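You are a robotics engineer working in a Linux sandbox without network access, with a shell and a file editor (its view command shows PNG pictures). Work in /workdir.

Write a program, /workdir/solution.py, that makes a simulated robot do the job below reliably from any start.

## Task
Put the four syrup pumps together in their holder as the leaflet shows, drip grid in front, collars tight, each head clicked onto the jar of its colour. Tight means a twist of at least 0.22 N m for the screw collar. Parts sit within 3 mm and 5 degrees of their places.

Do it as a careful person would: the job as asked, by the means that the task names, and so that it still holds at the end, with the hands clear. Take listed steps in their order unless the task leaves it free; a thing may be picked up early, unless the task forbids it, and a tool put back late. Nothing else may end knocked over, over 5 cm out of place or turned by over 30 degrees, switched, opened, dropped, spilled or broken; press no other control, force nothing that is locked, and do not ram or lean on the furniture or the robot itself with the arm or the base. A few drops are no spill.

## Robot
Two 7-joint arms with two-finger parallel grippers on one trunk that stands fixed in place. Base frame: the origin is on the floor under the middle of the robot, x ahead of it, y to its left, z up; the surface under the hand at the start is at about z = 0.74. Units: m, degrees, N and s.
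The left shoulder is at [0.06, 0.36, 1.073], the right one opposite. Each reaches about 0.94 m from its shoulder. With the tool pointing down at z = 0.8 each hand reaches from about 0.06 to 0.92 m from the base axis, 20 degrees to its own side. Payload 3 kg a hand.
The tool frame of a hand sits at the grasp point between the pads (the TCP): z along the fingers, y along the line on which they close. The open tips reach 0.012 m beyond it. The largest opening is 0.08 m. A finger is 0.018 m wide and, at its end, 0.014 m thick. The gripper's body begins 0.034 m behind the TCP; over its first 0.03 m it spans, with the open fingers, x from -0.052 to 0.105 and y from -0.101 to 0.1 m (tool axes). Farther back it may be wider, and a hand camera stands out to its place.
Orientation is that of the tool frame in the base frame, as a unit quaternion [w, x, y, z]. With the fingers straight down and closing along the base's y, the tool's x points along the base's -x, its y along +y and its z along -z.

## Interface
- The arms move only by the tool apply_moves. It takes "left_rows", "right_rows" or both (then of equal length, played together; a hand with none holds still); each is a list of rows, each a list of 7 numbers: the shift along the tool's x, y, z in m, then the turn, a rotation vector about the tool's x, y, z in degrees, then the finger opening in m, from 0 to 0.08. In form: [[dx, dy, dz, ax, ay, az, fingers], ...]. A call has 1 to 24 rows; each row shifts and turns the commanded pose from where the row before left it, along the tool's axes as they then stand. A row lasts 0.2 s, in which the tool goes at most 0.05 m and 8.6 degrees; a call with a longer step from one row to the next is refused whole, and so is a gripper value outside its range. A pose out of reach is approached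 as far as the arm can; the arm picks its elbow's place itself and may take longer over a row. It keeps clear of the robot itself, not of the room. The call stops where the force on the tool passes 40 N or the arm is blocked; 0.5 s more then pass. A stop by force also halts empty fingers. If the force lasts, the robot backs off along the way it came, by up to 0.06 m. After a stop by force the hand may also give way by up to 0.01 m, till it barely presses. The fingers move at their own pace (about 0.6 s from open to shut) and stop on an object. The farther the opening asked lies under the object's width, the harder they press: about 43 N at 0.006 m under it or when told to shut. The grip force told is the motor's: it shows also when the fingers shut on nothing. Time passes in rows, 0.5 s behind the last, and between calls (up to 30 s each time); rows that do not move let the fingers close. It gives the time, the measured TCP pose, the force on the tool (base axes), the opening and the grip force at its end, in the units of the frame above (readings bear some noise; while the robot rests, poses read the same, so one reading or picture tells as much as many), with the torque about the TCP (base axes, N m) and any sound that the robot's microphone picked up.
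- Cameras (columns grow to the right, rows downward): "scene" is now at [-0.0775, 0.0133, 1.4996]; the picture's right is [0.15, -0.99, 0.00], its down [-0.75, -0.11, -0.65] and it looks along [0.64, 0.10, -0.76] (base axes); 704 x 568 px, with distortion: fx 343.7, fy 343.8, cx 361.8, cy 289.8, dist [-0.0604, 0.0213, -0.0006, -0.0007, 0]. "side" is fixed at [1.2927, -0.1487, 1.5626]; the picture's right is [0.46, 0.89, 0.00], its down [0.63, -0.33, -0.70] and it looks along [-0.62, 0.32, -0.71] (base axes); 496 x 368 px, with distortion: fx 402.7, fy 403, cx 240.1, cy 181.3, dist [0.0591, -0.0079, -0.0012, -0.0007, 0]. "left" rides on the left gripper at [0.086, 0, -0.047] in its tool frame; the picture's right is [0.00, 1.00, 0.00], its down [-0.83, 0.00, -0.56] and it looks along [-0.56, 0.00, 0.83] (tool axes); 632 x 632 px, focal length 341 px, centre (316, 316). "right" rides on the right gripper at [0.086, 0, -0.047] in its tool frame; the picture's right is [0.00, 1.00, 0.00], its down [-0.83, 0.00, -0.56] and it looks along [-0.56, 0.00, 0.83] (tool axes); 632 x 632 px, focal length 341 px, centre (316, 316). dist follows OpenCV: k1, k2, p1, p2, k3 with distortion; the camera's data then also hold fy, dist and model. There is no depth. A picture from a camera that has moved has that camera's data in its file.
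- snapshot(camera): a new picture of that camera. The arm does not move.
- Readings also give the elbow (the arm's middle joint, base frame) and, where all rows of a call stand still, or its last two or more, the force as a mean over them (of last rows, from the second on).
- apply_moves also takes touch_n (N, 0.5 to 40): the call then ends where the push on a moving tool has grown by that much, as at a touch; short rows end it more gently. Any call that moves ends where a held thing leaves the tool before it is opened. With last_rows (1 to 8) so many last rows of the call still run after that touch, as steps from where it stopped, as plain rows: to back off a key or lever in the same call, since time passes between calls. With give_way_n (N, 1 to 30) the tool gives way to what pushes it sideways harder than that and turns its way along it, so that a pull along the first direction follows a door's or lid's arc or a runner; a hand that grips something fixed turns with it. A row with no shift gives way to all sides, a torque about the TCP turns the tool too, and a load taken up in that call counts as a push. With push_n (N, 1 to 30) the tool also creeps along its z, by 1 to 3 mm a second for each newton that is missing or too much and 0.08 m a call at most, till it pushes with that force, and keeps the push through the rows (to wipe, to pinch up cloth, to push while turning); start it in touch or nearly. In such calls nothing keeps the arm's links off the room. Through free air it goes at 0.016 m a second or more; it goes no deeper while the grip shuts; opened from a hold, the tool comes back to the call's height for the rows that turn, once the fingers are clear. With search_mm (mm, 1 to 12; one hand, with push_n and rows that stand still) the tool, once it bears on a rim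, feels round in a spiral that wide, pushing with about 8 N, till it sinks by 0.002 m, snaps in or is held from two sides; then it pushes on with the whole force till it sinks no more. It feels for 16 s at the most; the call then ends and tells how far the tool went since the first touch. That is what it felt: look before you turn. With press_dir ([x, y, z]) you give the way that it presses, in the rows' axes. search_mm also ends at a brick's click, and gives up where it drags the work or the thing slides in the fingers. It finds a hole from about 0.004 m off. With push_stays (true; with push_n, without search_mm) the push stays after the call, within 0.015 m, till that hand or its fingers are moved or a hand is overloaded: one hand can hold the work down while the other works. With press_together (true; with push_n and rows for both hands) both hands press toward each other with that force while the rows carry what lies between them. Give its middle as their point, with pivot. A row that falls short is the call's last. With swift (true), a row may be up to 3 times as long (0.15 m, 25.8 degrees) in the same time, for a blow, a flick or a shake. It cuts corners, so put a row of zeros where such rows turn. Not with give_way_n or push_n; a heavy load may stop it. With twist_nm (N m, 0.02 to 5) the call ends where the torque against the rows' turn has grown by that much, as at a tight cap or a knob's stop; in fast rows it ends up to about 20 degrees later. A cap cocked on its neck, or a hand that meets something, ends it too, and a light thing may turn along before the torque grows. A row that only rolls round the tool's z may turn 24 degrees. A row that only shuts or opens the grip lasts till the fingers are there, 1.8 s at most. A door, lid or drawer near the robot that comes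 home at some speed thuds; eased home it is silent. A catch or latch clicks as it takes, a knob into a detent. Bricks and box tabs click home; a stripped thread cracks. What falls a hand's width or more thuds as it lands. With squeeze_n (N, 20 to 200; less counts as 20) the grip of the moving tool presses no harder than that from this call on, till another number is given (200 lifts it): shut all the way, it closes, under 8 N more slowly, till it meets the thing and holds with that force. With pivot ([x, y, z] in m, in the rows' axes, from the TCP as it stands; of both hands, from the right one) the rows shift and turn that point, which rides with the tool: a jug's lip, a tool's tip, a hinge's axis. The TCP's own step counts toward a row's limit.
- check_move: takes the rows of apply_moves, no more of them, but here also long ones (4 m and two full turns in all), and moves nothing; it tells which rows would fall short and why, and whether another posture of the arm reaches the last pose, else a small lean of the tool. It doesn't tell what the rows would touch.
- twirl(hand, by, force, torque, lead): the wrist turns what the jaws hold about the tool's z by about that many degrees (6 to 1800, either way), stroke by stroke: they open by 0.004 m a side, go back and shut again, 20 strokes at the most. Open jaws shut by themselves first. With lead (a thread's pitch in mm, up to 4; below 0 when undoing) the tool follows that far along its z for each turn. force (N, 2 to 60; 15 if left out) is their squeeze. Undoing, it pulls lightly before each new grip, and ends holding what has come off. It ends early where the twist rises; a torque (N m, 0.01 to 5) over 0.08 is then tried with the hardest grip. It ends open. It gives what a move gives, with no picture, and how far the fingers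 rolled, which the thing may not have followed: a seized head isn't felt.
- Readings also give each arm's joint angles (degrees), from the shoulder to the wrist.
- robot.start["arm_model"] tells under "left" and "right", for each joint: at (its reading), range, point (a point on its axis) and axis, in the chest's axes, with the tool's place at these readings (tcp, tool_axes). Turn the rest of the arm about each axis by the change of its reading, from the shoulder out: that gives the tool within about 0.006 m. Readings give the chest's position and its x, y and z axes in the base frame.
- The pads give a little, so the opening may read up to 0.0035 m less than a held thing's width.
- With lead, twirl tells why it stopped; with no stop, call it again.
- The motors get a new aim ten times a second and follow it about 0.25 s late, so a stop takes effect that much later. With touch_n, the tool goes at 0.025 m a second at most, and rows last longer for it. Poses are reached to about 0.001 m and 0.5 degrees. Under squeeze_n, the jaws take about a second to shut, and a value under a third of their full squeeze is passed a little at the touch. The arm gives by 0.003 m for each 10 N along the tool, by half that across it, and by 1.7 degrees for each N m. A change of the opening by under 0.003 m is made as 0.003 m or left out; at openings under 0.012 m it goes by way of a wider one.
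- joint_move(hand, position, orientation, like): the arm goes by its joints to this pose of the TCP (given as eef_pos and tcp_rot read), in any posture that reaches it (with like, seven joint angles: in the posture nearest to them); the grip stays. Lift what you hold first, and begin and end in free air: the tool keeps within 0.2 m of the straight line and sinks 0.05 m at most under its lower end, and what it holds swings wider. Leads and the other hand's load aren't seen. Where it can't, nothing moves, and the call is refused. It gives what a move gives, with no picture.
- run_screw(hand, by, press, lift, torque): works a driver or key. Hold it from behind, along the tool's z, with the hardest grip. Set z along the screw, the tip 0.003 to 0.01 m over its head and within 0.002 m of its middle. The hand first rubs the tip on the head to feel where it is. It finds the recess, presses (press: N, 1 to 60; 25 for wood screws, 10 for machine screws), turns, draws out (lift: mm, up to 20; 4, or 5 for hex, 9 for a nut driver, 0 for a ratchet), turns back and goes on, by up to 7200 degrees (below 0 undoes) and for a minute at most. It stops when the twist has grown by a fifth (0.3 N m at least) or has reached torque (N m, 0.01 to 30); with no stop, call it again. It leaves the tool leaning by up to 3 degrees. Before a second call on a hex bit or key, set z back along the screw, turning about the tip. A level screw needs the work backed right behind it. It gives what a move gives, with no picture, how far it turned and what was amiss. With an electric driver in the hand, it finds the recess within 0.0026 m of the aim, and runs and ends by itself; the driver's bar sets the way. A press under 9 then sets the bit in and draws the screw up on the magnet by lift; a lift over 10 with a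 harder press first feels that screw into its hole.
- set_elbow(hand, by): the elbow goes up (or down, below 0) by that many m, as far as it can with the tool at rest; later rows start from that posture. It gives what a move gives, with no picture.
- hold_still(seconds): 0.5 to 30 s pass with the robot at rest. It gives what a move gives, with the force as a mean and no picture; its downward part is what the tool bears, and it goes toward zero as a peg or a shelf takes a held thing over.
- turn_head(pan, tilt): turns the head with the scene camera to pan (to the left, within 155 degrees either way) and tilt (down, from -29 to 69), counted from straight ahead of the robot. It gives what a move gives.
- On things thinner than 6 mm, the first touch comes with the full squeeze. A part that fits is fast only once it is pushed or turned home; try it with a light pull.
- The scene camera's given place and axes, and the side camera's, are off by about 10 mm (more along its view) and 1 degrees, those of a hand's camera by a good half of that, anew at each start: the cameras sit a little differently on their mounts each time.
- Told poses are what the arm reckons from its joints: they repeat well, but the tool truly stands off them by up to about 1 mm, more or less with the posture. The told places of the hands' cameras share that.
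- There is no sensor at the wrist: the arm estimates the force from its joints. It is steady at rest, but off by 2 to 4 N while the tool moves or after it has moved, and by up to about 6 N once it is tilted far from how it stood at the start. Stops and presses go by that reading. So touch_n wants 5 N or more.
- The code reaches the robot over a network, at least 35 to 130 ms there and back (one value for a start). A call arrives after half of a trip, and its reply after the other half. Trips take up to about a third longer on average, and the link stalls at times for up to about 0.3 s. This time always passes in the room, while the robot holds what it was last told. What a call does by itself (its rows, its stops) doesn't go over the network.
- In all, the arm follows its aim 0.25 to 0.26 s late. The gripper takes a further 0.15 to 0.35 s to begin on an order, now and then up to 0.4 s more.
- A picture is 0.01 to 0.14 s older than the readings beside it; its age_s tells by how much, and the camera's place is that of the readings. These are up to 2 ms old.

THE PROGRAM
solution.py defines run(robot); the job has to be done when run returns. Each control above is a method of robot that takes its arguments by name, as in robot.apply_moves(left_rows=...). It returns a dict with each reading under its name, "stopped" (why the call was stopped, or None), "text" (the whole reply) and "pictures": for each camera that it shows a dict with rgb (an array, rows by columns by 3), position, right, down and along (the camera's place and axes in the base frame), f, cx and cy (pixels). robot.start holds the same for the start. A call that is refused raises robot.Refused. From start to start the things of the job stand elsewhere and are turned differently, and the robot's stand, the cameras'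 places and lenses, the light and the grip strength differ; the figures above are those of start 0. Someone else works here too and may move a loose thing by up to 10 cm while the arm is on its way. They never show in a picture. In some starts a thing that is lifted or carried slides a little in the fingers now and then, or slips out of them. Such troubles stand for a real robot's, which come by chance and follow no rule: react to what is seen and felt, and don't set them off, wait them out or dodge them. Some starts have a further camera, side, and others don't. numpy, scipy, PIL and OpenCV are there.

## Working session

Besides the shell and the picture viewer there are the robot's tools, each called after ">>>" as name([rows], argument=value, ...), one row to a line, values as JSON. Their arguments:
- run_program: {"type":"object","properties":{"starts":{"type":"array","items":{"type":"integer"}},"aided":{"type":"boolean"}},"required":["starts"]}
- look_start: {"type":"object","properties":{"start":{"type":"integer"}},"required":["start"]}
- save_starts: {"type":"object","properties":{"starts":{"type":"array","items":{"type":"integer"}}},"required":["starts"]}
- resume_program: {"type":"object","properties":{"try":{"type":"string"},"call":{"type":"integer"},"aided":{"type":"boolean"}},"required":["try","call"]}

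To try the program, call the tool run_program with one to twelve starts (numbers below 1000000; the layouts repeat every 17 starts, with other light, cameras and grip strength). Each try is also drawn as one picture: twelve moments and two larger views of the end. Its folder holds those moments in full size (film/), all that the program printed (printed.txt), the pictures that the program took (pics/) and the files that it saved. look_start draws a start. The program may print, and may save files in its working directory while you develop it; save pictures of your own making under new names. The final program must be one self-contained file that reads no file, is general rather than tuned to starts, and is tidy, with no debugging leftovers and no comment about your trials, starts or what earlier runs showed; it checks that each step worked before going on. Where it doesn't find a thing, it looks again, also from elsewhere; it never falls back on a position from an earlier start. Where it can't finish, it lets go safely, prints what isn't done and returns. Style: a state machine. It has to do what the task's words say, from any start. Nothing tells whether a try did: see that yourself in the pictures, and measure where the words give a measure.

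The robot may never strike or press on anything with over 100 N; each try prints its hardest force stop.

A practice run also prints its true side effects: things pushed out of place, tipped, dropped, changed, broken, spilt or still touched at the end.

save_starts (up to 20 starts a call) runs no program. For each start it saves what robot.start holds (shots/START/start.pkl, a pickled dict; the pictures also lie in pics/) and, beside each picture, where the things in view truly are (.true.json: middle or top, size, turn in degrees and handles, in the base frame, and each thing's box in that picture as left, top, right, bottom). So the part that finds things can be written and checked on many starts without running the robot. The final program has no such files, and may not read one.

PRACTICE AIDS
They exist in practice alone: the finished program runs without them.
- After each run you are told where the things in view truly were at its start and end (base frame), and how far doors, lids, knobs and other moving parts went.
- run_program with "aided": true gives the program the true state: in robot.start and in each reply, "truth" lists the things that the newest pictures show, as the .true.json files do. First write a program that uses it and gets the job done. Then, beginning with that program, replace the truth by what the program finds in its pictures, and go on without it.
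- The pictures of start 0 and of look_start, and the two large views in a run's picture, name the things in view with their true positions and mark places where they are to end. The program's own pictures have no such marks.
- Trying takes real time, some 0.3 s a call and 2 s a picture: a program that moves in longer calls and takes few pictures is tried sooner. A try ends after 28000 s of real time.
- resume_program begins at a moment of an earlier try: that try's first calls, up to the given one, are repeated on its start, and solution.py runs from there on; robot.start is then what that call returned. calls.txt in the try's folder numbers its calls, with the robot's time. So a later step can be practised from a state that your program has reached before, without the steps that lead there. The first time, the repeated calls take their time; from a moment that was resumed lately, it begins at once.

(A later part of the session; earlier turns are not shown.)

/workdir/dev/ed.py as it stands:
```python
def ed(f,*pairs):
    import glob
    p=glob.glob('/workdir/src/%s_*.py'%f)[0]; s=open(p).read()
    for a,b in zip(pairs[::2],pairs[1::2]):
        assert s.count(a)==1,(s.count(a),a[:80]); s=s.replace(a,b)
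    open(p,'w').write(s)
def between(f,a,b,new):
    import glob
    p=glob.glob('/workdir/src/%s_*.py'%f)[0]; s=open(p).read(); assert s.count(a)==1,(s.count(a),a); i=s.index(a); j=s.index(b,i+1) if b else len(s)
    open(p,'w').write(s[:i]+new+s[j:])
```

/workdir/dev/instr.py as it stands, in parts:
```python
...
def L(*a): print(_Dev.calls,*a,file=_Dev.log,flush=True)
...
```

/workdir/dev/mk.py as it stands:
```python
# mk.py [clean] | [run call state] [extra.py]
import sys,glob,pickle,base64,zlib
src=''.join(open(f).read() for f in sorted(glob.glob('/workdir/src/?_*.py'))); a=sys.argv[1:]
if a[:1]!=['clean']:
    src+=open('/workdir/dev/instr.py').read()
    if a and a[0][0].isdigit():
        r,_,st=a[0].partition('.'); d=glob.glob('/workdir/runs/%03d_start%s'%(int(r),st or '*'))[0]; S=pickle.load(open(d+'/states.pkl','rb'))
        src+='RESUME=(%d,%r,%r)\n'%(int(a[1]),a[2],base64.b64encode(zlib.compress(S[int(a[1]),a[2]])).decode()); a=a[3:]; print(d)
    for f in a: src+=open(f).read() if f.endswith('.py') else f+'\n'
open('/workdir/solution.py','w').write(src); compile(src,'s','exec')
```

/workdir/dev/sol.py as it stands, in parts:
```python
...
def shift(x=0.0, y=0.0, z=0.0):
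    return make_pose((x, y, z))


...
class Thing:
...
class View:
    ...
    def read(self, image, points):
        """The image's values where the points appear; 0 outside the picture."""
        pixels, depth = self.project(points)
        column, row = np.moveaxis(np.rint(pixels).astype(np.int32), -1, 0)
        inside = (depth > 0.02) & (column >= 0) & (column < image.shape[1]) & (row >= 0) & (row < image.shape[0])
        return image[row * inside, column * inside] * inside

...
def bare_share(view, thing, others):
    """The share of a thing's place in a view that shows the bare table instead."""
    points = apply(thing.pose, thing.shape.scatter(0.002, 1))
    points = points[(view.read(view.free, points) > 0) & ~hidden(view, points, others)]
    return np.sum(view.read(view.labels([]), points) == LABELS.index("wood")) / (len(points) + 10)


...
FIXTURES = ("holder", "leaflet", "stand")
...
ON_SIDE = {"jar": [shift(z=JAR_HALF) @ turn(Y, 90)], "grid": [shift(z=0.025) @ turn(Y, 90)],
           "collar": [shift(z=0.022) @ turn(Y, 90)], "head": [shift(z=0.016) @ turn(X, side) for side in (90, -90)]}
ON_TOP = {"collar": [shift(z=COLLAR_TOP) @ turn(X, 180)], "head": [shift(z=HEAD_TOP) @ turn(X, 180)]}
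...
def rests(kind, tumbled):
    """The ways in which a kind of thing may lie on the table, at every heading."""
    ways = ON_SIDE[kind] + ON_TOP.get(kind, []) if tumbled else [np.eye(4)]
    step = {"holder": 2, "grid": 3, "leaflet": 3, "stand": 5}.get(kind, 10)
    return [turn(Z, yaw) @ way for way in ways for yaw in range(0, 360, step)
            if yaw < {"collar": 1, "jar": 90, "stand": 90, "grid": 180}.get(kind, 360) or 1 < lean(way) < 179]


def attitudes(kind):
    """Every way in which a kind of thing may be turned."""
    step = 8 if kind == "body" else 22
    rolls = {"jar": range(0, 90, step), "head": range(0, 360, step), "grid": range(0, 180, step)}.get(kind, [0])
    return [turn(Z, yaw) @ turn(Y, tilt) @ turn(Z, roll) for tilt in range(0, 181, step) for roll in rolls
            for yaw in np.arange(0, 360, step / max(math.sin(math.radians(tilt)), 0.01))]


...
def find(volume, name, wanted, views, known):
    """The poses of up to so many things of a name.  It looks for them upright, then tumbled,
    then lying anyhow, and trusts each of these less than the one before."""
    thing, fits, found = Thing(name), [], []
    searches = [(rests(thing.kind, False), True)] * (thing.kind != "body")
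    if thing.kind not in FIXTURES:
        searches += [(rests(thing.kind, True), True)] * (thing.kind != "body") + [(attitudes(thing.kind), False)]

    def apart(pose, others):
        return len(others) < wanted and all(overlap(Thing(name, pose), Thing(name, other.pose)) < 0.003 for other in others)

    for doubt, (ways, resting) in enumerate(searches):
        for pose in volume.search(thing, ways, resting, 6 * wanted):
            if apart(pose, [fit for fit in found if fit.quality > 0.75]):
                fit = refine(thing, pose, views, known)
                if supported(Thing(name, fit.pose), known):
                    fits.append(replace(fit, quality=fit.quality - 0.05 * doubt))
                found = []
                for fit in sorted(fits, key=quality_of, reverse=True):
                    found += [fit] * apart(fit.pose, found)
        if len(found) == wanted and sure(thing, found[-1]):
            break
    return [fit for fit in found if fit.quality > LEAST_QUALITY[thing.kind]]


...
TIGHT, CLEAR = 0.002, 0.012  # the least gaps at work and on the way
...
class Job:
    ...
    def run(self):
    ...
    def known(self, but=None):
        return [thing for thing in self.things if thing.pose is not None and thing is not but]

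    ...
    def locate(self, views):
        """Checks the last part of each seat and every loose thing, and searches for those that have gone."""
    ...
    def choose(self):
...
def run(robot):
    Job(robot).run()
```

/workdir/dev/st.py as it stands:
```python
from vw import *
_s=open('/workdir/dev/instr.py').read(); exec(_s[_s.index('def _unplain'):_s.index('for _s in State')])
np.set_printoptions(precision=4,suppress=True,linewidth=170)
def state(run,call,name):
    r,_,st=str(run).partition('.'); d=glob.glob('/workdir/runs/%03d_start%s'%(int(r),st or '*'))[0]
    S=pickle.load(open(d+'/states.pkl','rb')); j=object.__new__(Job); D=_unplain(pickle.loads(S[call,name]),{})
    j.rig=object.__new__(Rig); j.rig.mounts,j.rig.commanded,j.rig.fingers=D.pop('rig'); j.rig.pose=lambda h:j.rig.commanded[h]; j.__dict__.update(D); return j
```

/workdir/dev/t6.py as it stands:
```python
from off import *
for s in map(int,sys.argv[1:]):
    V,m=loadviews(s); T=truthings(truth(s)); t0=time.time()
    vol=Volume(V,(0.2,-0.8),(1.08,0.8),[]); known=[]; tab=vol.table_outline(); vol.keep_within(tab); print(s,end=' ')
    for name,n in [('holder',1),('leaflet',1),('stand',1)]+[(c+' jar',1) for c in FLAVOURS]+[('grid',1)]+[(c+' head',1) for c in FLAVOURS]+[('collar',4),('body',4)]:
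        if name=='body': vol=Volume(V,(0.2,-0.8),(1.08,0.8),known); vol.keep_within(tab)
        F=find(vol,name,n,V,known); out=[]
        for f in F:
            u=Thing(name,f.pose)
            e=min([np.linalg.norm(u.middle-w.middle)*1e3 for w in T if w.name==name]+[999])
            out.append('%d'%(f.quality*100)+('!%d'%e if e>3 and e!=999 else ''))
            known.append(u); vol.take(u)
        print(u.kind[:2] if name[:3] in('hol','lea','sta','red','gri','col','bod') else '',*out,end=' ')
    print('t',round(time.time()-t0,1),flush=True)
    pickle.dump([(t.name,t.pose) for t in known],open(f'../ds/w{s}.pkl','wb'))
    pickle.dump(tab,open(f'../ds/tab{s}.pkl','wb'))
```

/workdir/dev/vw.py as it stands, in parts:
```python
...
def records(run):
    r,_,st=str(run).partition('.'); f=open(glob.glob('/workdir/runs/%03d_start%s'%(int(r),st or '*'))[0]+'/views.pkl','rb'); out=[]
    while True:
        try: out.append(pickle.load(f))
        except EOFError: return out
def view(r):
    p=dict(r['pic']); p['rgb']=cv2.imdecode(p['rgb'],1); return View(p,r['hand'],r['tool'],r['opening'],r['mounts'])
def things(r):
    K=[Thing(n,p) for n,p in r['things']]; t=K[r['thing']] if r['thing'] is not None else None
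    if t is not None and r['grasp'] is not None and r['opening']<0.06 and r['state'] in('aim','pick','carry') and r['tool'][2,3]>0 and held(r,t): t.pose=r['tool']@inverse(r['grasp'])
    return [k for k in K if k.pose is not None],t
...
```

>>> run_program(starts=[1,10,12,13,15,8,14,9], aided=true)

```text
start 1: the program crashed; ended at 37 s after 37 calls; force stops 0; side effects: none; picture: runs/027_start1/film.png
truly, at the start (base frame, m): drip grid middle [0.801, 0.041, 0.75], turned -95.0 degrees; strawberry syrup jar middle [0.801, 0.276, 0.792], turned -98.0 degrees; pump body middle [0.802, -0.195, 0.752], turned 99.0 degrees; pineapple syrup jar middle [0.722, 0.273, 0.792], turned -92.0 degrees; pump body middle [0.718, 0.05, 0.777], turned -59.0 degrees; mint syrup jar middle [0.838, 0.419, 0.792], turned -106.0 degrees; pump body middle [0.936, -0.287, 0.752], turned -90.0 degrees; grape syrup jar middle [0.739, 0.367, 0.792], turned -83.0 degrees; pump body middle [0.776, -0.407, 0.752], turned 78.0 degrees; screw collar middle [0.602, -0.239, 0.749], turned -30.0 degrees; red pump head middle [0.62, 0.308, 0.754], turned 78.0 degrees; screw collar middle [0.604, -0.369, 0.749], turned -11.0 degrees; yellow pump head middle [0.739, 0.463, 0.754], turned -67.0 degrees; screw collar middle [0.64, -0.456, 0.749], turned 88.0 degrees; green pump head middle [0.563, 0.218, 0.754], turned -48.0 degrees; screw collar middle [0.681, -0.436, 0.749], turned -10.0 degrees
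truly, at the end (base frame, m): drip grid middle [0.801, 0.041, 0.75], turned -95.0 degrees; strawberry syrup jar middle [0.801, 0.276, 0.792], turned -98.0 degrees; pump body middle [0.802, -0.195, 0.752], turned 99.0 degrees; pineapple syrup jar middle [0.722, 0.273, 0.792], turned -92.0 degrees; pump body middle [0.718, 0.05, 0.777], turned -59.0 degrees; mint syrup jar middle [0.838, 0.419, 0.792], turned -106.0 degrees; pump body middle [0.936, -0.287, 0.752], turned -90.0 degrees; grape syrup jar middle [0.739, 0.367, 0.792], turned -83.0 degrees; pump body middle [0.776, -0.407, 0.752], turned 78.0 degrees; screw collar middle [0.602, -0.239, 0.749], turned -30.0 degrees; red pump head middle [0.62, 0.308, 0.754], turned 78.0 degrees; screw collar middle [0.604, -0.369, 0.749], turned -11.0 degrees; yellow pump head middle [0.739, 0.463, 0.754], turned -67.0 degrees; screw collar middle [0.64, -0.456, 0.749], turned 88.0 degrees; green pump head middle [0.563, 0.218, 0.754], turned -48.0 degrees; screw collar middle [0.681, -0.436, 0.749], turned -10.0 degrees
Traceback (most recent call last):
  File "solution.py", line 1977, in run
    j.run(); print('calls',_Dev.calls,'t %.0f real %.0f cpu %.0f'%(j.rig.readings['time'],_tm.time()-t0,_tm.process_time()))
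    ~~~~~^^
  File "solution.py", line 1400, in run
    state = getattr(self, state.name.lower())()
  File "solution.py", line 1937, in g
    try: r=f(s)
           ~^^^
  File "solution.py", line 1633, in survey
    self.locate(views)
    ~~~~~~~~~~~^^^^^^^
  File "solution.py", line 1468, in locate
    for thing, fit in zip(lost, find(volume, name, len(lost), views, self.known())):
                                ~~~~^^^^^^^^^^^^^^^^^^^^^^^^^^^^^^^^^^^^^^^^^^^^^^
  File "solution.py", line 1929, in find
    r=_find(volume,name,*a); L('  # find',name,[(round(f.quality,2),*f.pose[:3,3].round(3).tolist(),round(lean(f.pose))) for f in r]); return r
  File "solution.py", line 734, in find
    searches += [(rests(thing.kind, True), True)] * (thing.kind != "body") + [(attitudes(thing.kind), False)]
                  ~~~~~^^^^^^^^^^^^^^^^^^
  File "solution.py", line 568, in rests
    ways = ON_SIDE[kind] + ON_TOP.get(kind, []) if tumbled else [np.eye(4)]
           ~~~~~~~^^^^^^
KeyError: 'body'

start 10: the program crashed; ended at 35 s after 37 calls; force stops 0; side effects: none; picture: runs/027_start10/film.png
truly, at the start (base frame, m): drip grid middle [0.755, 0.15, 0.75], turned -90.0 degrees; strawberry syrup jar middle [0.866, 0.436, 0.792], turned 15.0 degrees; pump body middle [0.46, 0.011, 0.752], turned 173.0 degrees; pineapple syrup jar middle [0.73, 0.403, 0.792], turned 58.0 degrees; pump body middle [0.653, -0.068, 0.758], turned 103.0 degrees; mint syrup jar middle [0.823, 0.568, 0.792], turned 105.0 degrees; pump body middle [0.755, -0.28, 0.758], turned 100.0 degrees; grape syrup jar middle [0.723, 0.494, 0.792], turned -83.0 degrees; pump body middle [0.797, -0.387, 0.752], turned -108.0 degrees; screw collar middle [0.583, -0.077, 0.749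], turned -63.0 degrees; red pump head middle [0.46, 0.419, 0.754], turned -70.0 degrees; screw collar middle [0.524, -0.171, 0.749], turned -156.0 degrees; yellow pump head middle [0.619, 0.603, 0.754], turned -76.0 degrees; screw collar middle [0.526, -0.329, 0.749], turned 37.0 degrees; green pump head middle [0.493, 0.291, 0.754], turned -110.0 degrees; screw collar middle [0.679, -0.28, 0.749], turned -89.0 degrees
truly, at the end (base frame, m): drip grid middle [0.755, 0.15, 0.75], turned -90.0 degrees; strawberry syrup jar middle [0.866, 0.436, 0.792], turned 15.0 degrees; pump body middle [0.46, 0.011, 0.752], turned 173.0 degrees; pineapple syrup jar middle [0.73, 0.403, 0.792], turned 58.0 degrees; pump body middle [0.653, -0.068, 0.758], turned 103.0 degrees; mint syrup jar middle [0.823, 0.568, 0.792], turned 105.0 degrees; pump body middle [0.755, -0.28, 0.758], turned 100.0 degrees; grape syrup jar middle [0.723, 0.494, 0.792], turned -83.0 degrees; pump body middle [0.797, -0.387, 0.752], turned -108.0 degrees; screw collar middle [0.583, -0.077, 0.749], turned -63.0 degrees; red pump head middle [0.46, 0.419, 0.754], turned -70.0 degrees; screw collar middle [0.524, -0.171, 0.749], turned -156.0 degrees; yellow pump head middle [0.619, 0.603, 0.754], turned -76.0 degrees; screw collar middle [0.526, -0.329, 0.749], turned 37.0 degrees; green pump head middle [0.493, 0.291, 0.754], turned -110.0 degrees; screw collar middle [0.679, -0.28, 0.749], turned -89.0 degrees
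Traceback (most recent call last):
  File "solution.py", line 1977, in run
    j.run(); print('calls',_Dev.calls,'t %.0f real %.0f cpu %.0f'%(j.rig.readings['time'],_tm.time()-t0,_tm.process_time()))
    ~~~~~^^
  File "solution.py", line 1400, in run
    state = getattr(self, state.name.lower())()
  File "solution.py", line 1937, in g
    try: r=f(s)
           ~^^^
  File "solution.py", line 1633, in survey
    self.locate(views)
    ~~~~~~~~~~~^^^^^^^
  File "solution.py", line 1468, in locate
    for thing, fit in zip(lost, find(volume, name, len(lost), views, self.known())):
                                ~~~~^^^^^^^^^^^^^^^^^^^^^^^^^^^^^^^^^^^^^^^^^^^^^^
  File "solution.py", line 1929, in find
    r=_find(volume,name,*a); L('  # find',name,[(round(f.quality,2),*f.pose[:3,3].round(3).tolist(),round(lean(f.pose))) for f in r]); return r
  File "solution.py", line 734, in find
    searches += [(rests(thing.kind, True), True)] * (thing.kind != "body") + [(attitudes(thing.kind), False)]
                  ~~~~~^^^^^^^^^^^^^^^^^^
  File "solution.py", line 568, in rests
    ways = ON_SIDE[kind] + ON_TOP.get(kind, []) if tumbled else [np.eye(4)]
           ~~~~~~~^^^^^^
KeyError: 'body'

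start 12: the program crashed; ended at 35 s after 37 calls; force stops 0; side effects: none; picture: runs/027_start12/film.png
truly, at the start (base frame, m): drip grid middle [0.73, 0.117, 0.75], turned -91.0 degrees; strawberry syrup jar middle [0.752, 0.411, 0.792], turned -82.0 degrees; pump body middle [0.705, -0.318, 0.752], turned -51.0 degrees; pineapple syrup jar middle [0.675, 0.41, 0.792], turned -94.0 degrees; pump body middle [0.908, -0.179, 0.752], turned 144.0 degrees; mint syrup jar middle [0.817, 0.538, 0.792], turned -105.0 degrees; pump body middle [0.763, -0.294, 0.752], turned 10.0 degrees; grape syrup jar middle [0.668, 0.489, 0.792], turned -80.0 degrees; pump body middle [0.5, -0.371, 0.752], turned 87.0 degrees; screw collar middle [0.492, -0.08, 0.749], turned -143.0 degrees; red pump head middle [0.472, 0.37, 0.754], turned -104.0 degrees; screw collar middle [0.507, -0.165, 0.749], turned -21.0 degrees; yellow pump head middle [0.615, 0.604, 0.754], turned 90.0 degrees; screw collar middle [0.454, -0.249, 0.749], turned 82.0 degrees; green pump head middle [0.579, 0.408, 0.754], turned -123.0 degrees; screw collar middle [0.596, -0.21, 0.749], turned -98.0 degrees
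truly, at the end (base frame, m): drip grid middle [0.73, 0.117, 0.75], turned -91.0 degrees; strawberry syrup jar middle [0.752, 0.411, 0.792], turned -82.0 degrees; pump body middle [0.705, -0.318, 0.752], turned -51.0 degrees; pineapple syrup jar middle [0.675, 0.41, 0.792], turned -94.0 degrees; pump body middle [0.908, -0.179, 0.752], turned 144.0 degrees; mint syrup jar middle [0.817, 0.538, 0.792], turned -105.0 degrees; pump body middle [0.763, -0.294, 0.752], turned 10.0 degrees; grape syrup jar middle [0.668, 0.489, 0.792], turned -80.0 degrees; pump body middle [0.5, -0.371, 0.752], turned 87.0 degrees; screw collar middle [0.492, -0.08, 0.749], turned -143.0 degrees; red pump head middle [0.472, 0.37, 0.754], turned -104.0 degrees; screw collar middle [0.507, -0.165, 0.749], turned -21.0 degrees; yellow pump head middle [0.615, 0.604, 0.754], turned 90.0 degrees; screw collar middle [0.454, -0.249, 0.749], turned 82.0 degrees; green pump head middle [0.579, 0.408, 0.754], turned -123.0 degrees; screw collar middle [0.596, -0.21, 0.749], turned -98.0 degrees
Traceback (most recent call last):
  File "solution.py", line 1977, in run
    j.run(); print('calls',_Dev.calls,'t %.0f real %.0f cpu %.0f'%(j.rig.readings['time'],_tm.time()-t0,_tm.process_time()))
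    ~~~~~^^
  File "solution.py", line 1400, in run
    state = getattr(self, state.name.lower())()
  File "solution.py", line 1937, in g
    try: r=f(s)
           ~^^^
  File "solution.py", line 1633, in survey
    self.locate(views)
    ~~~~~~~~~~~^^^^^^^
  File "solution.py", line 1468, in locate
    for thing, fit in zip(lost, find(volume, name, len(lost), views, self.known())):
                                ~~~~^^^^^^^^^^^^^^^^^^^^^^^^^^^^^^^^^^^^^^^^^^^^^^
  File "solution.py", line 1929, in find
    r=_find(volume,name,*a); L('  # find',name,[(round(f.quality,2),*f.pose[:3,3].round(3).tolist(),round(lean(f.pose))) for f in r]); return r
  File "solution.py", line 734, in find
    searches += [(rests(thing.kind, True), True)] * (thing.kind != "body") + [(attitudes(thing.kind), False)]
                  ~~~~~^^^^^^^^^^^^^^^^^^
  File "solution.py", line 568, in rests
    ways = ON_SIDE[kind] + ON_TOP.get(kind, []) if tumbled else [np.eye(4)]
           ~~~~~~~^^^^^^
KeyError: 'body'

start 13: the program crashed; ended at 36 s after 37 calls; force stops 0; side effects: none; picture: runs/027_start13/film.png
truly, at the start (base frame, m): drip grid middle [0.795, -0.01, 0.75], turned -95.0 degrees; strawberry syrup jar middle [0.845, 0.302, 0.792], turned -58.0 degrees; pump body middle [0.482, -0.179, 0.752], turned -84.0 degrees; pineapple syrup jar middle [0.715, 0.254, 0.792], turned 174.0 degrees; pump body middle [0.707, -0.228, 0.752], turned 99.0 degrees; mint syrup jar middle [0.723, 0.439, 0.792], turned -117.0 degrees; pump body middle [0.578, -0.462, 0.752], turned -12.0 degrees; grape syrup jar middle [0.749, 0.352, 0.792], turned -93.0 degrees; pump body middle [0.9, -0.297, 0.753], turned 25.0 degrees; screw collar middle [0.603, -0.219,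 0.749], turned -7.0 degrees; red pump head middle [0.513, 0.309, 0.754], turned -85.0 degrees; screw collar middle [0.532, -0.334, 0.749], turned -84.0 degrees; yellow pump head middle [0.509, 0.445, 0.754], turned -58.0 degrees; screw collar middle [0.618, -0.3, 0.749], turned 158.0 degrees; green pump head middle [0.604, 0.246, 0.754], turned -101.0 degrees; screw collar middle [0.648, -0.453, 0.749], turned -101.0 degrees
truly, at the end (base frame, m): drip grid middle [0.795, -0.01, 0.75], turned -95.0 degrees; strawberry syrup jar middle [0.845, 0.302, 0.792], turned -58.0 degrees; pump body middle [0.482, -0.179, 0.752], turned -84.0 degrees; pineapple syrup jar middle [0.715, 0.254, 0.792], turned 174.0 degrees; pump body middle [0.707, -0.228, 0.752], turned 99.0 degrees; mint syrup jar middle [0.723, 0.439, 0.792], turned -117.0 degrees; pump body middle [0.578, -0.462, 0.752], turned -12.0 degrees; grape syrup jar middle [0.749, 0.352, 0.792], turned -93.0 degrees; pump body middle [0.9, -0.297, 0.753], turned 25.0 degrees; screw collar middle [0.603, -0.219, 0.749], turned -7.0 degrees; red pump head middle [0.513, 0.309, 0.754], turned -85.0 degrees; screw collar middle [0.532, -0.334, 0.749], turned -84.0 degrees; yellow pump head middle [0.509, 0.445, 0.754], turned -58.0 degrees; screw collar middle [0.618, -0.3, 0.749], turned 158.0 degrees; green pump head middle [0.604, 0.246, 0.754], turned -101.0 degrees; screw collar middle [0.648, -0.453, 0.749], turned -101.0 degrees
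Traceback (most recent call last):
  File "solution.py", line 1977, in run
    j.run(); print('calls',_Dev.calls,'t %.0f real %.0f cpu %.0f'%(j.rig.readings['time'],_tm.time()-t0,_tm.process_time()))
    ~~~~~^^
  File "solution.py", line 1400, in run
    state = getattr(self, state.name.lower())()
  File "solution.py", line 1937, in g
    try: r=f(s)
           ~^^^
  File "solution.py", line 1633, in survey
    self.locate(views)
    ~~~~~~~~~~~^^^^^^^
  File "solution.py", line 1468, in locate
    for thing, fit in zip(lost, find(volume, name, len(lost), views, self.known())):
                                ~~~~^^^^^^^^^^^^^^^^^^^^^^^^^^^^^^^^^^^^^^^^^^^^^^
  File "solution.py", line 1929, in find
    r=_find(volume,name,*a); L('  # find',name,[(round(f.quality,2),*f.pose[:3,3].round(3).tolist(),round(lean(f.pose))) for f in r]); return r
  File "solution.py", line 734, in find
    searches += [(rests(thing.kind, True), True)] * (thing.kind != "body") + [(attitudes(thing.kind), False)]
                  ~~~~~^^^^^^^^^^^^^^^^^^
  File "solution.py", line 568, in rests
    ways = ON_SIDE[kind] + ON_TOP.get(kind, []) if tumbled else [np.eye(4)]
           ~~~~~~~^^^^^^
KeyError: 'body'

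start 15: the program crashed; ended at 37 s after 37 calls; force stops 0; side effects: none; picture: runs/027_start15/film.png
truly, at the start (base frame, m): drip grid middle [0.802, 0.003, 0.75], turned -91.0 degrees; strawberry syrup jar middle [0.811, 0.271, 0.792], turned -109.0 degrees; pump body middle [0.464, -0.035, 0.752], turned 44.0 degrees; pineapple syrup jar middle [0.724, 0.264, 0.792], turned -101.0 degrees; pump body middle [0.882, -0.318, 0.752], turned -17.0 degrees; mint syrup jar middle [0.893, 0.372, 0.792], turned -66.0 degrees; pump body middle [0.609, -0.364, 0.753], turned 114.0 degrees; grape syrup jar middle [0.725, 0.35, 0.792], turned -92.0 degrees; pump body middle [0.808, -0.52, 0.758], turned 58.0 degrees; screw collar middle [0.566, -0.238, 0.749], turned -155.0 degrees; red pump head middle [0.553, 0.312, 0.754], turned -103.0 degrees; screw collar middle [0.537, -0.316, 0.749], turned -110.0 degrees; yellow pump head middle [0.717, 0.453, 0.754], turned 76.0 degrees; screw collar middle [0.614, -0.477, 0.749], turned 93.0 degrees; green pump head middle [0.519, 0.167, 0.754], turned -101.0 degrees; screw collar middle [0.751, -0.467, 0.749], turned -87.0 degrees
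truly, at the end (base frame, m): drip grid middle [0.802, 0.003, 0.75], turned -91.0 degrees; strawberry syrup jar middle [0.811, 0.271, 0.792], turned -109.0 degrees; pump body middle [0.464, -0.035, 0.752], turned 44.0 degrees; pineapple syrup jar middle [0.724, 0.264, 0.792], turned -101.0 degrees; pump body middle [0.882, -0.318, 0.752], turned -17.0 degrees; mint syrup jar middle [0.893, 0.372, 0.792], turned -66.0 degrees; pump body middle [0.609, -0.364, 0.753], turned 114.0 degrees; grape syrup jar middle [0.725, 0.35, 0.792], turned -92.0 degrees; pump body middle [0.808, -0.52, 0.758], turned 58.0 degrees; screw collar middle [0.566, -0.238, 0.749], turned -155.0 degrees; red pump head middle [0.553, 0.312, 0.754], turned -103.0 degrees; screw collar middle [0.537, -0.316, 0.749], turned -110.0 degrees; yellow pump head middle [0.717, 0.453, 0.754], turned 76.0 degrees; screw collar middle [0.614, -0.477, 0.749], turned 93.0 degrees; green pump head middle [0.519, 0.167, 0.754], turned -101.0 degrees; screw collar middle [0.751, -0.467, 0.749], turned -87.0 degrees
Traceback (most recent call last):
  File "solution.py", line 1977, in run
    j.run(); print('calls',_Dev.calls,'t %.0f real %.0f cpu %.0f'%(j.rig.readings['time'],_tm.time()-t0,_tm.process_time()))
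    ~~~~~^^
  File "solution.py", line 1400, in run
    state = getattr(self, state.name.lower())()
  File "solution.py", line 1937, in g
    try: r=f(s)
           ~^^^
  File "solution.py", line 1633, in survey
    self.locate(views)
    ~~~~~~~~~~~^^^^^^^
  File "solution.py", line 1468, in locate
    for thing, fit in zip(lost, find(volume, name, len(lost), views, self.known())):
                                ~~~~^^^^^^^^^^^^^^^^^^^^^^^^^^^^^^^^^^^^^^^^^^^^^^
  File "solution.py", line 1929, in find
    r=_find(volume,name,*a); L('  # find',name,[(round(f.quality,2),*f.pose[:3,3].round(3).tolist(),round(lean(f.pose))) for f in r]); return r
  File "solution.py", line 734, in find
    searches += [(rests(thing.kind, True), True)] * (thing.kind != "body") + [(attitudes(thing.kind), False)]
                  ~~~~~^^^^^^^^^^^^^^^^^^
  File "solution.py", line 568, in rests
    ways = ON_SIDE[kind] + ON_TOP.get(kind, []) if tumbled else [np.eye(4)]
           ~~~~~~~^^^^^^
KeyError: 'body'

start 8: the program crashed; ended at 37 s after 37 calls; force stops 0; side effects: none; picture: runs/027_start8/film.png
truly, at the start (base frame, m): drip grid middle [0.538, 0.048, 0.75], turned 95.0 degrees; strawberry syrup jar middle [0.479, -0.24, 0.792], turned 103.0 degrees; pump body middle [0.673, 0.581, 0.752], turned 76.0 degrees; pineapple syrup jar middle [0.586, -0.175, 0.792], turned 85.0 degrees; pump body middle [0.919, 0.454, 0.752], turned -7.0 degrees; mint syrup jar middle [0.477, -0.372, 0.792], turned 128.0 degrees; pump body middle [0.493, 0.49, 0.752], turned -12.0 degrees; grape syrup jar middle [0.578, -0.325, 0.792], turned 84.0 degrees; pump body middle [0.72, 0.188, 0.758], turned -171.0 degrees; screw collar middle [0.758, 0.261, 0.749],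 turned -6.0 degrees; red pump head middle [0.705, -0.262, 0.754], turned 73.0 degrees; screw collar middle [0.848, 0.266, 0.749], turned 87.0 degrees; yellow pump head middle [0.722, -0.39, 0.754], turned 66.0 degrees; screw collar middle [0.73, 0.356, 0.749], turned -117.0 degrees; green pump head middle [0.805, -0.157, 0.754], turned -145.0 degrees; screw collar middle [0.665, 0.474, 0.749], turned 96.0 degrees
truly, at the end (base frame, m): drip grid middle [0.538, 0.048, 0.75], turned 95.0 degrees; strawberry syrup jar middle [0.479, -0.24, 0.792], turned 103.0 degrees; pump body middle [0.673, 0.581, 0.752], turned 76.0 degrees; pineapple syrup jar middle [0.586, -0.175, 0.792], turned 85.0 degrees; pump body middle [0.919, 0.454, 0.752], turned -7.0 degrees; mint syrup jar middle [0.477, -0.372, 0.792], turned 128.0 degrees; pump body middle [0.493, 0.49, 0.752], turned -12.0 degrees; grape syrup jar middle [0.578, -0.325, 0.792], turned 84.0 degrees; pump body middle [0.72, 0.188, 0.758], turned -171.0 degrees; screw collar middle [0.758, 0.261, 0.749], turned -6.0 degrees; red pump head middle [0.705, -0.262, 0.754], turned 73.0 degrees; screw collar middle [0.848, 0.266, 0.749], turned 87.0 degrees; yellow pump head middle [0.722, -0.39, 0.754], turned 66.0 degrees; screw collar middle [0.73, 0.356, 0.749], turned -117.0 degrees; green pump head middle [0.805, -0.157, 0.754], turned -145.0 degrees; screw collar middle [0.665, 0.474, 0.749], turned 96.0 degrees
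Traceback (most recent call last):
  File "solution.py", line 1977, in run
    j.run(); print('calls',_Dev.calls,'t %.0f real %.0f cpu %.0f'%(j.rig.readings['time'],_tm.time()-t0,_tm.process_time()))
    ~~~~~^^
  File "solution.py", line 1400, in run
    state = getattr(self, state.name.lower())()
  File "solution.py", line 1937, in g
    try: r=f(s)
           ~^^^
  File "solution.py", line 1633, in survey
    self.locate(views)
    ~~~~~~~~~~~^^^^^^^
  File "solution.py", line 1468, in locate
    for thing, fit in zip(lost, find(volume, name, len(lost), views, self.known())):
                                ~~~~^^^^^^^^^^^^^^^^^^^^^^^^^^^^^^^^^^^^^^^^^^^^^^
  File "solution.py", line 1929, in find
    r=_find(volume,name,*a); L('  # find',name,[(round(f.quality,2),*f.pose[:3,3].round(3).tolist(),round(lean(f.pose))) for f in r]); return r
  File "solution.py", line 734, in find
    searches += [(rests(thing.kind, True), True)] * (thing.kind != "body") + [(attitudes(thing.kind), False)]
                  ~~~~~^^^^^^^^^^^^^^^^^^
  File "solution.py", line 568, in rests
    ways = ON_SIDE[kind] + ON_TOP.get(kind, []) if tumbled else [np.eye(4)]
           ~~~~~~~^^^^^^
KeyError: 'body'

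start 14: the program crashed; ended at 36 s after 37 calls; force stops 0; side effects: none; picture: runs/027_start14/film.png
truly, at the start (base frame, m): drip grid middle [0.567, -0.082, 0.75], turned 93.0 degrees; strawberry syrup jar middle [0.487, -0.257, 0.792], turned 96.0 degrees; pump body middle [0.655, 0.181, 0.753], turned 112.0 degrees; pineapple syrup jar middle [0.569, -0.323, 0.792], turned 101.0 degrees; pump body middle [0.482, 0.217, 0.752], turned -173.0 degrees; mint syrup jar middle [0.42, -0.413, 0.792], turned 60.0 degrees; pump body middle [0.852, 0.31, 0.752], turned -162.0 degrees; grape syrup jar middle [0.594, -0.444, 0.792], turned 74.0 degrees; pump body middle [0.709, 0.092, 0.758], turned 172.0 degrees; screw collar middle [0.753, 0.21, 0.749], turned -35.0 degrees; red pump head middle [0.827, -0.348, 0.754], turned 97.0 degrees; screw collar middle [0.728, 0.328, 0.749], turned 104.0 degrees; yellow pump head middle [0.857, -0.505, 0.754], turned 83.0 degrees; screw collar middle [0.617, 0.452, 0.749], turned 173.0 degrees; green pump head middle [0.697, -0.329, 0.754], turned 63.0 degrees; screw collar middle [0.712, 0.411, 0.749], turned 97.0 degrees
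truly, at the end (base frame, m): drip grid middle [0.567, -0.082, 0.75], turned 93.0 degrees; strawberry syrup jar middle [0.487, -0.257, 0.792], turned 96.0 degrees; pump body middle [0.655, 0.181, 0.753], turned 112.0 degrees; pineapple syrup jar middle [0.569, -0.323, 0.792], turned 101.0 degrees; pump body middle [0.482, 0.217, 0.752], turned -173.0 degrees; mint syrup jar middle [0.42, -0.413, 0.792], turned 60.0 degrees; pump body middle [0.852, 0.31, 0.752], turned -162.0 degrees; grape syrup jar middle [0.594, -0.444, 0.792], turned 74.0 degrees; pump body middle [0.709, 0.092, 0.758], turned 172.0 degrees; screw collar middle [0.753, 0.21, 0.749], turned -35.0 degrees; red pump head middle [0.827, -0.348, 0.754], turned 97.0 degrees; screw collar middle [0.728, 0.328, 0.749], turned 104.0 degrees; yellow pump head middle [0.857, -0.505, 0.754], turned 83.0 degrees; screw collar middle [0.617, 0.452, 0.749], turned 173.0 degrees; green pump head middle [0.697, -0.329, 0.754], turned 63.0 degrees; screw collar middle [0.712, 0.411, 0.749], turned 97.0 degrees
Traceback (most recent call last):
  File "solution.py", line 1977, in run
    j.run(); print('calls',_Dev.calls,'t %.0f real %.0f cpu %.0f'%(j.rig.readings['time'],_tm.time()-t0,_tm.process_time()))
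    ~~~~~^^
  File "solution.py", line 1400, in run
    state = getattr(self, state.name.lower())()
  File "solution.py", line 1937, in g
    try: r=f(s)
           ~^^^
  File "solution.py", line 1633, in survey
    self.locate(views)
    ~~~~~~~~~~~^^^^^^^
  File "solution.py", line 1468, in locate
    for thing, fit in zip(lost, find(volume, name, len(lost), views, self.known())):
                                ~~~~^^^^^^^^^^^^^^^^^^^^^^^^^^^^^^^^^^^^^^^^^^^^^^
  File "solution.py", line 1929, in find
    r=_find(volume,name,*a); L('  # find',name,[(round(f.quality,2),*f.pose[:3,3].round(3).tolist(),round(lean(f.pose))) for f in r]); return r
  File "solution.py", line 734, in find
    searches += [(rests(thing.kind, True), True)] * (thing.kind != "body") + [(attitudes(thing.kind), False)]
                  ~~~~~^^^^^^^^^^^^^^^^^^
  File "solution.py", line 568, in rests
    ways = ON_SIDE[kind] + ON_TOP.get(kind, []) if tumbled else [np.eye(4)]
           ~~~~~~~^^^^^^
KeyError: 'body'

start 9: the program crashed; ended at 38 s after 37 calls; force stops 0; side effects: none; picture: runs/027_start9/film.png
truly, at the start (base frame, m): drip grid middle [0.724, 0.162, 0.75], turned -88.0 degrees; strawberry syrup jar middle [0.849, 0.437, 0.792], turned -107.0 degrees; pump body middle [0.632, 0.184, 0.813], turned -103.0 degrees; pineapple syrup jar middle [0.743, 0.407, 0.792], turned -122.0 degrees; pump body middle [0.598, 0.006, 0.758], turned -169.0 degrees; mint syrup jar middle [0.762, 0.517, 0.792], turned -173.0 degrees; pump body middle [0.857, -0.177, 0.752], turned 132.0 degrees; grape syrup jar middle [0.675, 0.499, 0.792], turned -71.0 degrees; pump body middle [0.504, -0.097, 0.753], turned 48.0 degrees; screw collar middle [0.445, -0.067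, 0.749], turned -98.0 degrees; red pump head middle [0.583, 0.466, 0.754], turned -98.0 degrees; screw collar middle [0.438, -0.149, 0.749], turned -106.0 degrees; yellow pump head middle [0.528, 0.599, 0.754], turned -90.0 degrees; screw collar middle [0.537, -0.272, 0.749], turned -95.0 degrees; green pump head middle [0.437, 0.373, 0.754], turned -95.0 degrees; screw collar middle [0.706, -0.315, 0.749], turned -96.0 degrees
truly, at the end (base frame, m): drip grid middle [0.724, 0.162, 0.75], turned -88.0 degrees; strawberry syrup jar middle [0.849, 0.437, 0.792], turned -107.0 degrees; pump body middle [0.632, 0.184, 0.813], turned -103.0 degrees; pineapple syrup jar middle [0.743, 0.407, 0.792], turned -122.0 degrees; pump body middle [0.598, 0.006, 0.758], turned -169.0 degrees; mint syrup jar middle [0.762, 0.517, 0.792], turned -173.0 degrees; pump body middle [0.857, -0.177, 0.752], turned 132.0 degrees; grape syrup jar middle [0.675, 0.499, 0.792], turned -71.0 degrees; pump body middle [0.504, -0.097, 0.753], turned 48.0 degrees; screw collar middle [0.445, -0.067, 0.749], turned -98.0 degrees; red pump head middle [0.583, 0.466, 0.754], turned -98.0 degrees; screw collar middle [0.438, -0.149, 0.749], turned -106.0 degrees; yellow pump head middle [0.528, 0.599, 0.754], turned -90.0 degrees; screw collar middle [0.537, -0.272, 0.749], turned -95.0 degrees; green pump head middle [0.437, 0.373, 0.754], turned -95.0 degrees; screw collar middle [0.706, -0.315, 0.749], turned -96.0 degrees
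Traceback (most recent call last):
  File "solution.py", line 1977, in run
    j.run(); print('calls',_Dev.calls,'t %.0f real %.0f cpu %.0f'%(j.rig.readings['time'],_tm.time()-t0,_tm.process_time()))
    ~~~~~^^
  File "solution.py", line 1400, in run
    state = getattr(self, state.name.lower())()
  File "solution.py", line 1937, in g
    try: r=f(s)
           ~^^^
  File "solution.py", line 1633, in survey
    self.locate(views)
    ~~~~~~~~~~~^^^^^^^
  File "solution.py", line 1468, in locate
    for thing, fit in zip(lost, find(volume, name, len(lost), views, self.known())):
                                ~~~~^^^^^^^^^^^^^^^^^^^^^^^^^^^^^^^^^^^^^^^^^^^^^^
  File "solution.py", line 1929, in find
    r=_find(volume,name,*a); L('  # find',name,[(round(f.quality,2),*f.pose[:3,3].round(3).tolist(),round(lean(f.pose))) for f in r]); return r
  File "solution.py", line 734, in find
    searches += [(rests(thing.kind, True), True)] * (thing.kind != "body") + [(attitudes(thing.kind), False)]
                  ~~~~~^^^^^^^^^^^^^^^^^^
  File "solution.py", line 568, in rests
    ways = ON_SIDE[kind] + ON_TOP.get(kind, []) if tumbled else [np.eye(4)]
           ~~~~~~~^^^^^^
KeyError: 'body'
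```

```bash
cd /workdir/dev; python - <<'E'
from ed import *
ed('d','ways = ON_SIDE[kind] + ON_TOP','ways = ON_SIDE.get(kind, []) + ON_TOP')
between('d','''    searches = [(rests''','\n    def apart','''    searches = [(rests(thing.kind, False), True), (rests(thing.kind, True), True), (attitudes(thing.kind), False)]
    searches = searches[:1] if thing.kind in FIXTURES else searches[2:] if thing.kind == "body" else searches
''')
s=open('instr.py').read()
s=s.replace("    j.run(); print(","    try: j.run()\n    except Exception:\n        import traceback; L(traceback.format_exc()); print('CRASH',traceback.format_exc()[-250:])\n    print(")
open('instr.py','w').write(s)
E
python mk.py; python t6.py 0 9 1 & python t6.py 5 14 8; wait; python -m pyflakes sol.py 2>&1 | head -5; cat > q.py <<'E'
from st import *
j=state('26.2',37,'choose'); j.least=TIGHT; print(j.choose(),j.move.thing.name)
R=records('26.2'); V=[view(dict(r,mounts=j.rig.mounts)) for r in R if r['call']<=37]; t0=time.time(); j.locate(V); print(time.time()-t0,[t.name for t in j.things if t.pose is None])
print([round(bare_share(V[3],t,j.known(t)),2) for t in j.things[3:]],[round(bare_share(V[3],Thing(t.name,shift(0.06)@t.pose),j.known(t)),2) for t in j.things[3:]])
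E
python q.py
```

```text
0 ho 87 le 82 st 97 ja 76  82  56  62 gr 72 he 92  86  90  77 co 98 95 92 90 bo 86 82 78 75 t 19.6
5 ho 86 le 96 st 92 ja 80  65  56  59 gr 81 he 93  81  94  75 co 96 92 90 86 bo 90 87 85 81 t 20.7
9 ho 75 le 93 st 91 ja 76  75  49  66 gr 75 he 88  88  87  90 co 95 93 92 79 bo 89 83 82 78 t 19.1
14 ho 85 le 95 st 89 ja 80  78  76  74 gr 76 he 92  75  90  87 co 94 93 90 90 bo 92 83 83 75 t 18.4
1 ho 85 le 94 st 91 ja 60  70  69  64 gr 77 he 96  88  93  90 co 94 92 89 86 bo 89 88 84 77 t 20.6
8 ho 88 le 95 st 92 ja 80  76  66  68 gr 89 he 94  84  91  84 co 87 87 87 84 bo 89 88 74 72 t 24.8
python3.13: No module named pyflakes
State.PICK body
1.7953007221221924 []
[np.float64(0.0), np.float64(0.0), np.float64(0.0), np.float64(0.0), np.float64(0.0), np.float64(0.0), np.float64(0.0), np.float64(0.0), np.float64(0.0), np.float64(0.0), np.float64(0.0), np.float64(0.0), np.float64(0.0), np.float64(0.0), np.float64(0.0), np.float64(0.0), np.float64(0.0)] [np.float64(0.48), np.float64(0.0), np.float64(0.0), np.float64(0.0), np.float64(0.84), np.float64(0.0), np.float64(0.0), np.float64(0.41), np.float64(0.0), np.float64(0.92), np.float64(0.52), np.float64(0.62), np.float64(0.85), np.float64(0.0), np.float64(0.92), np.float64(0.92), np.float64(0.0)]
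```

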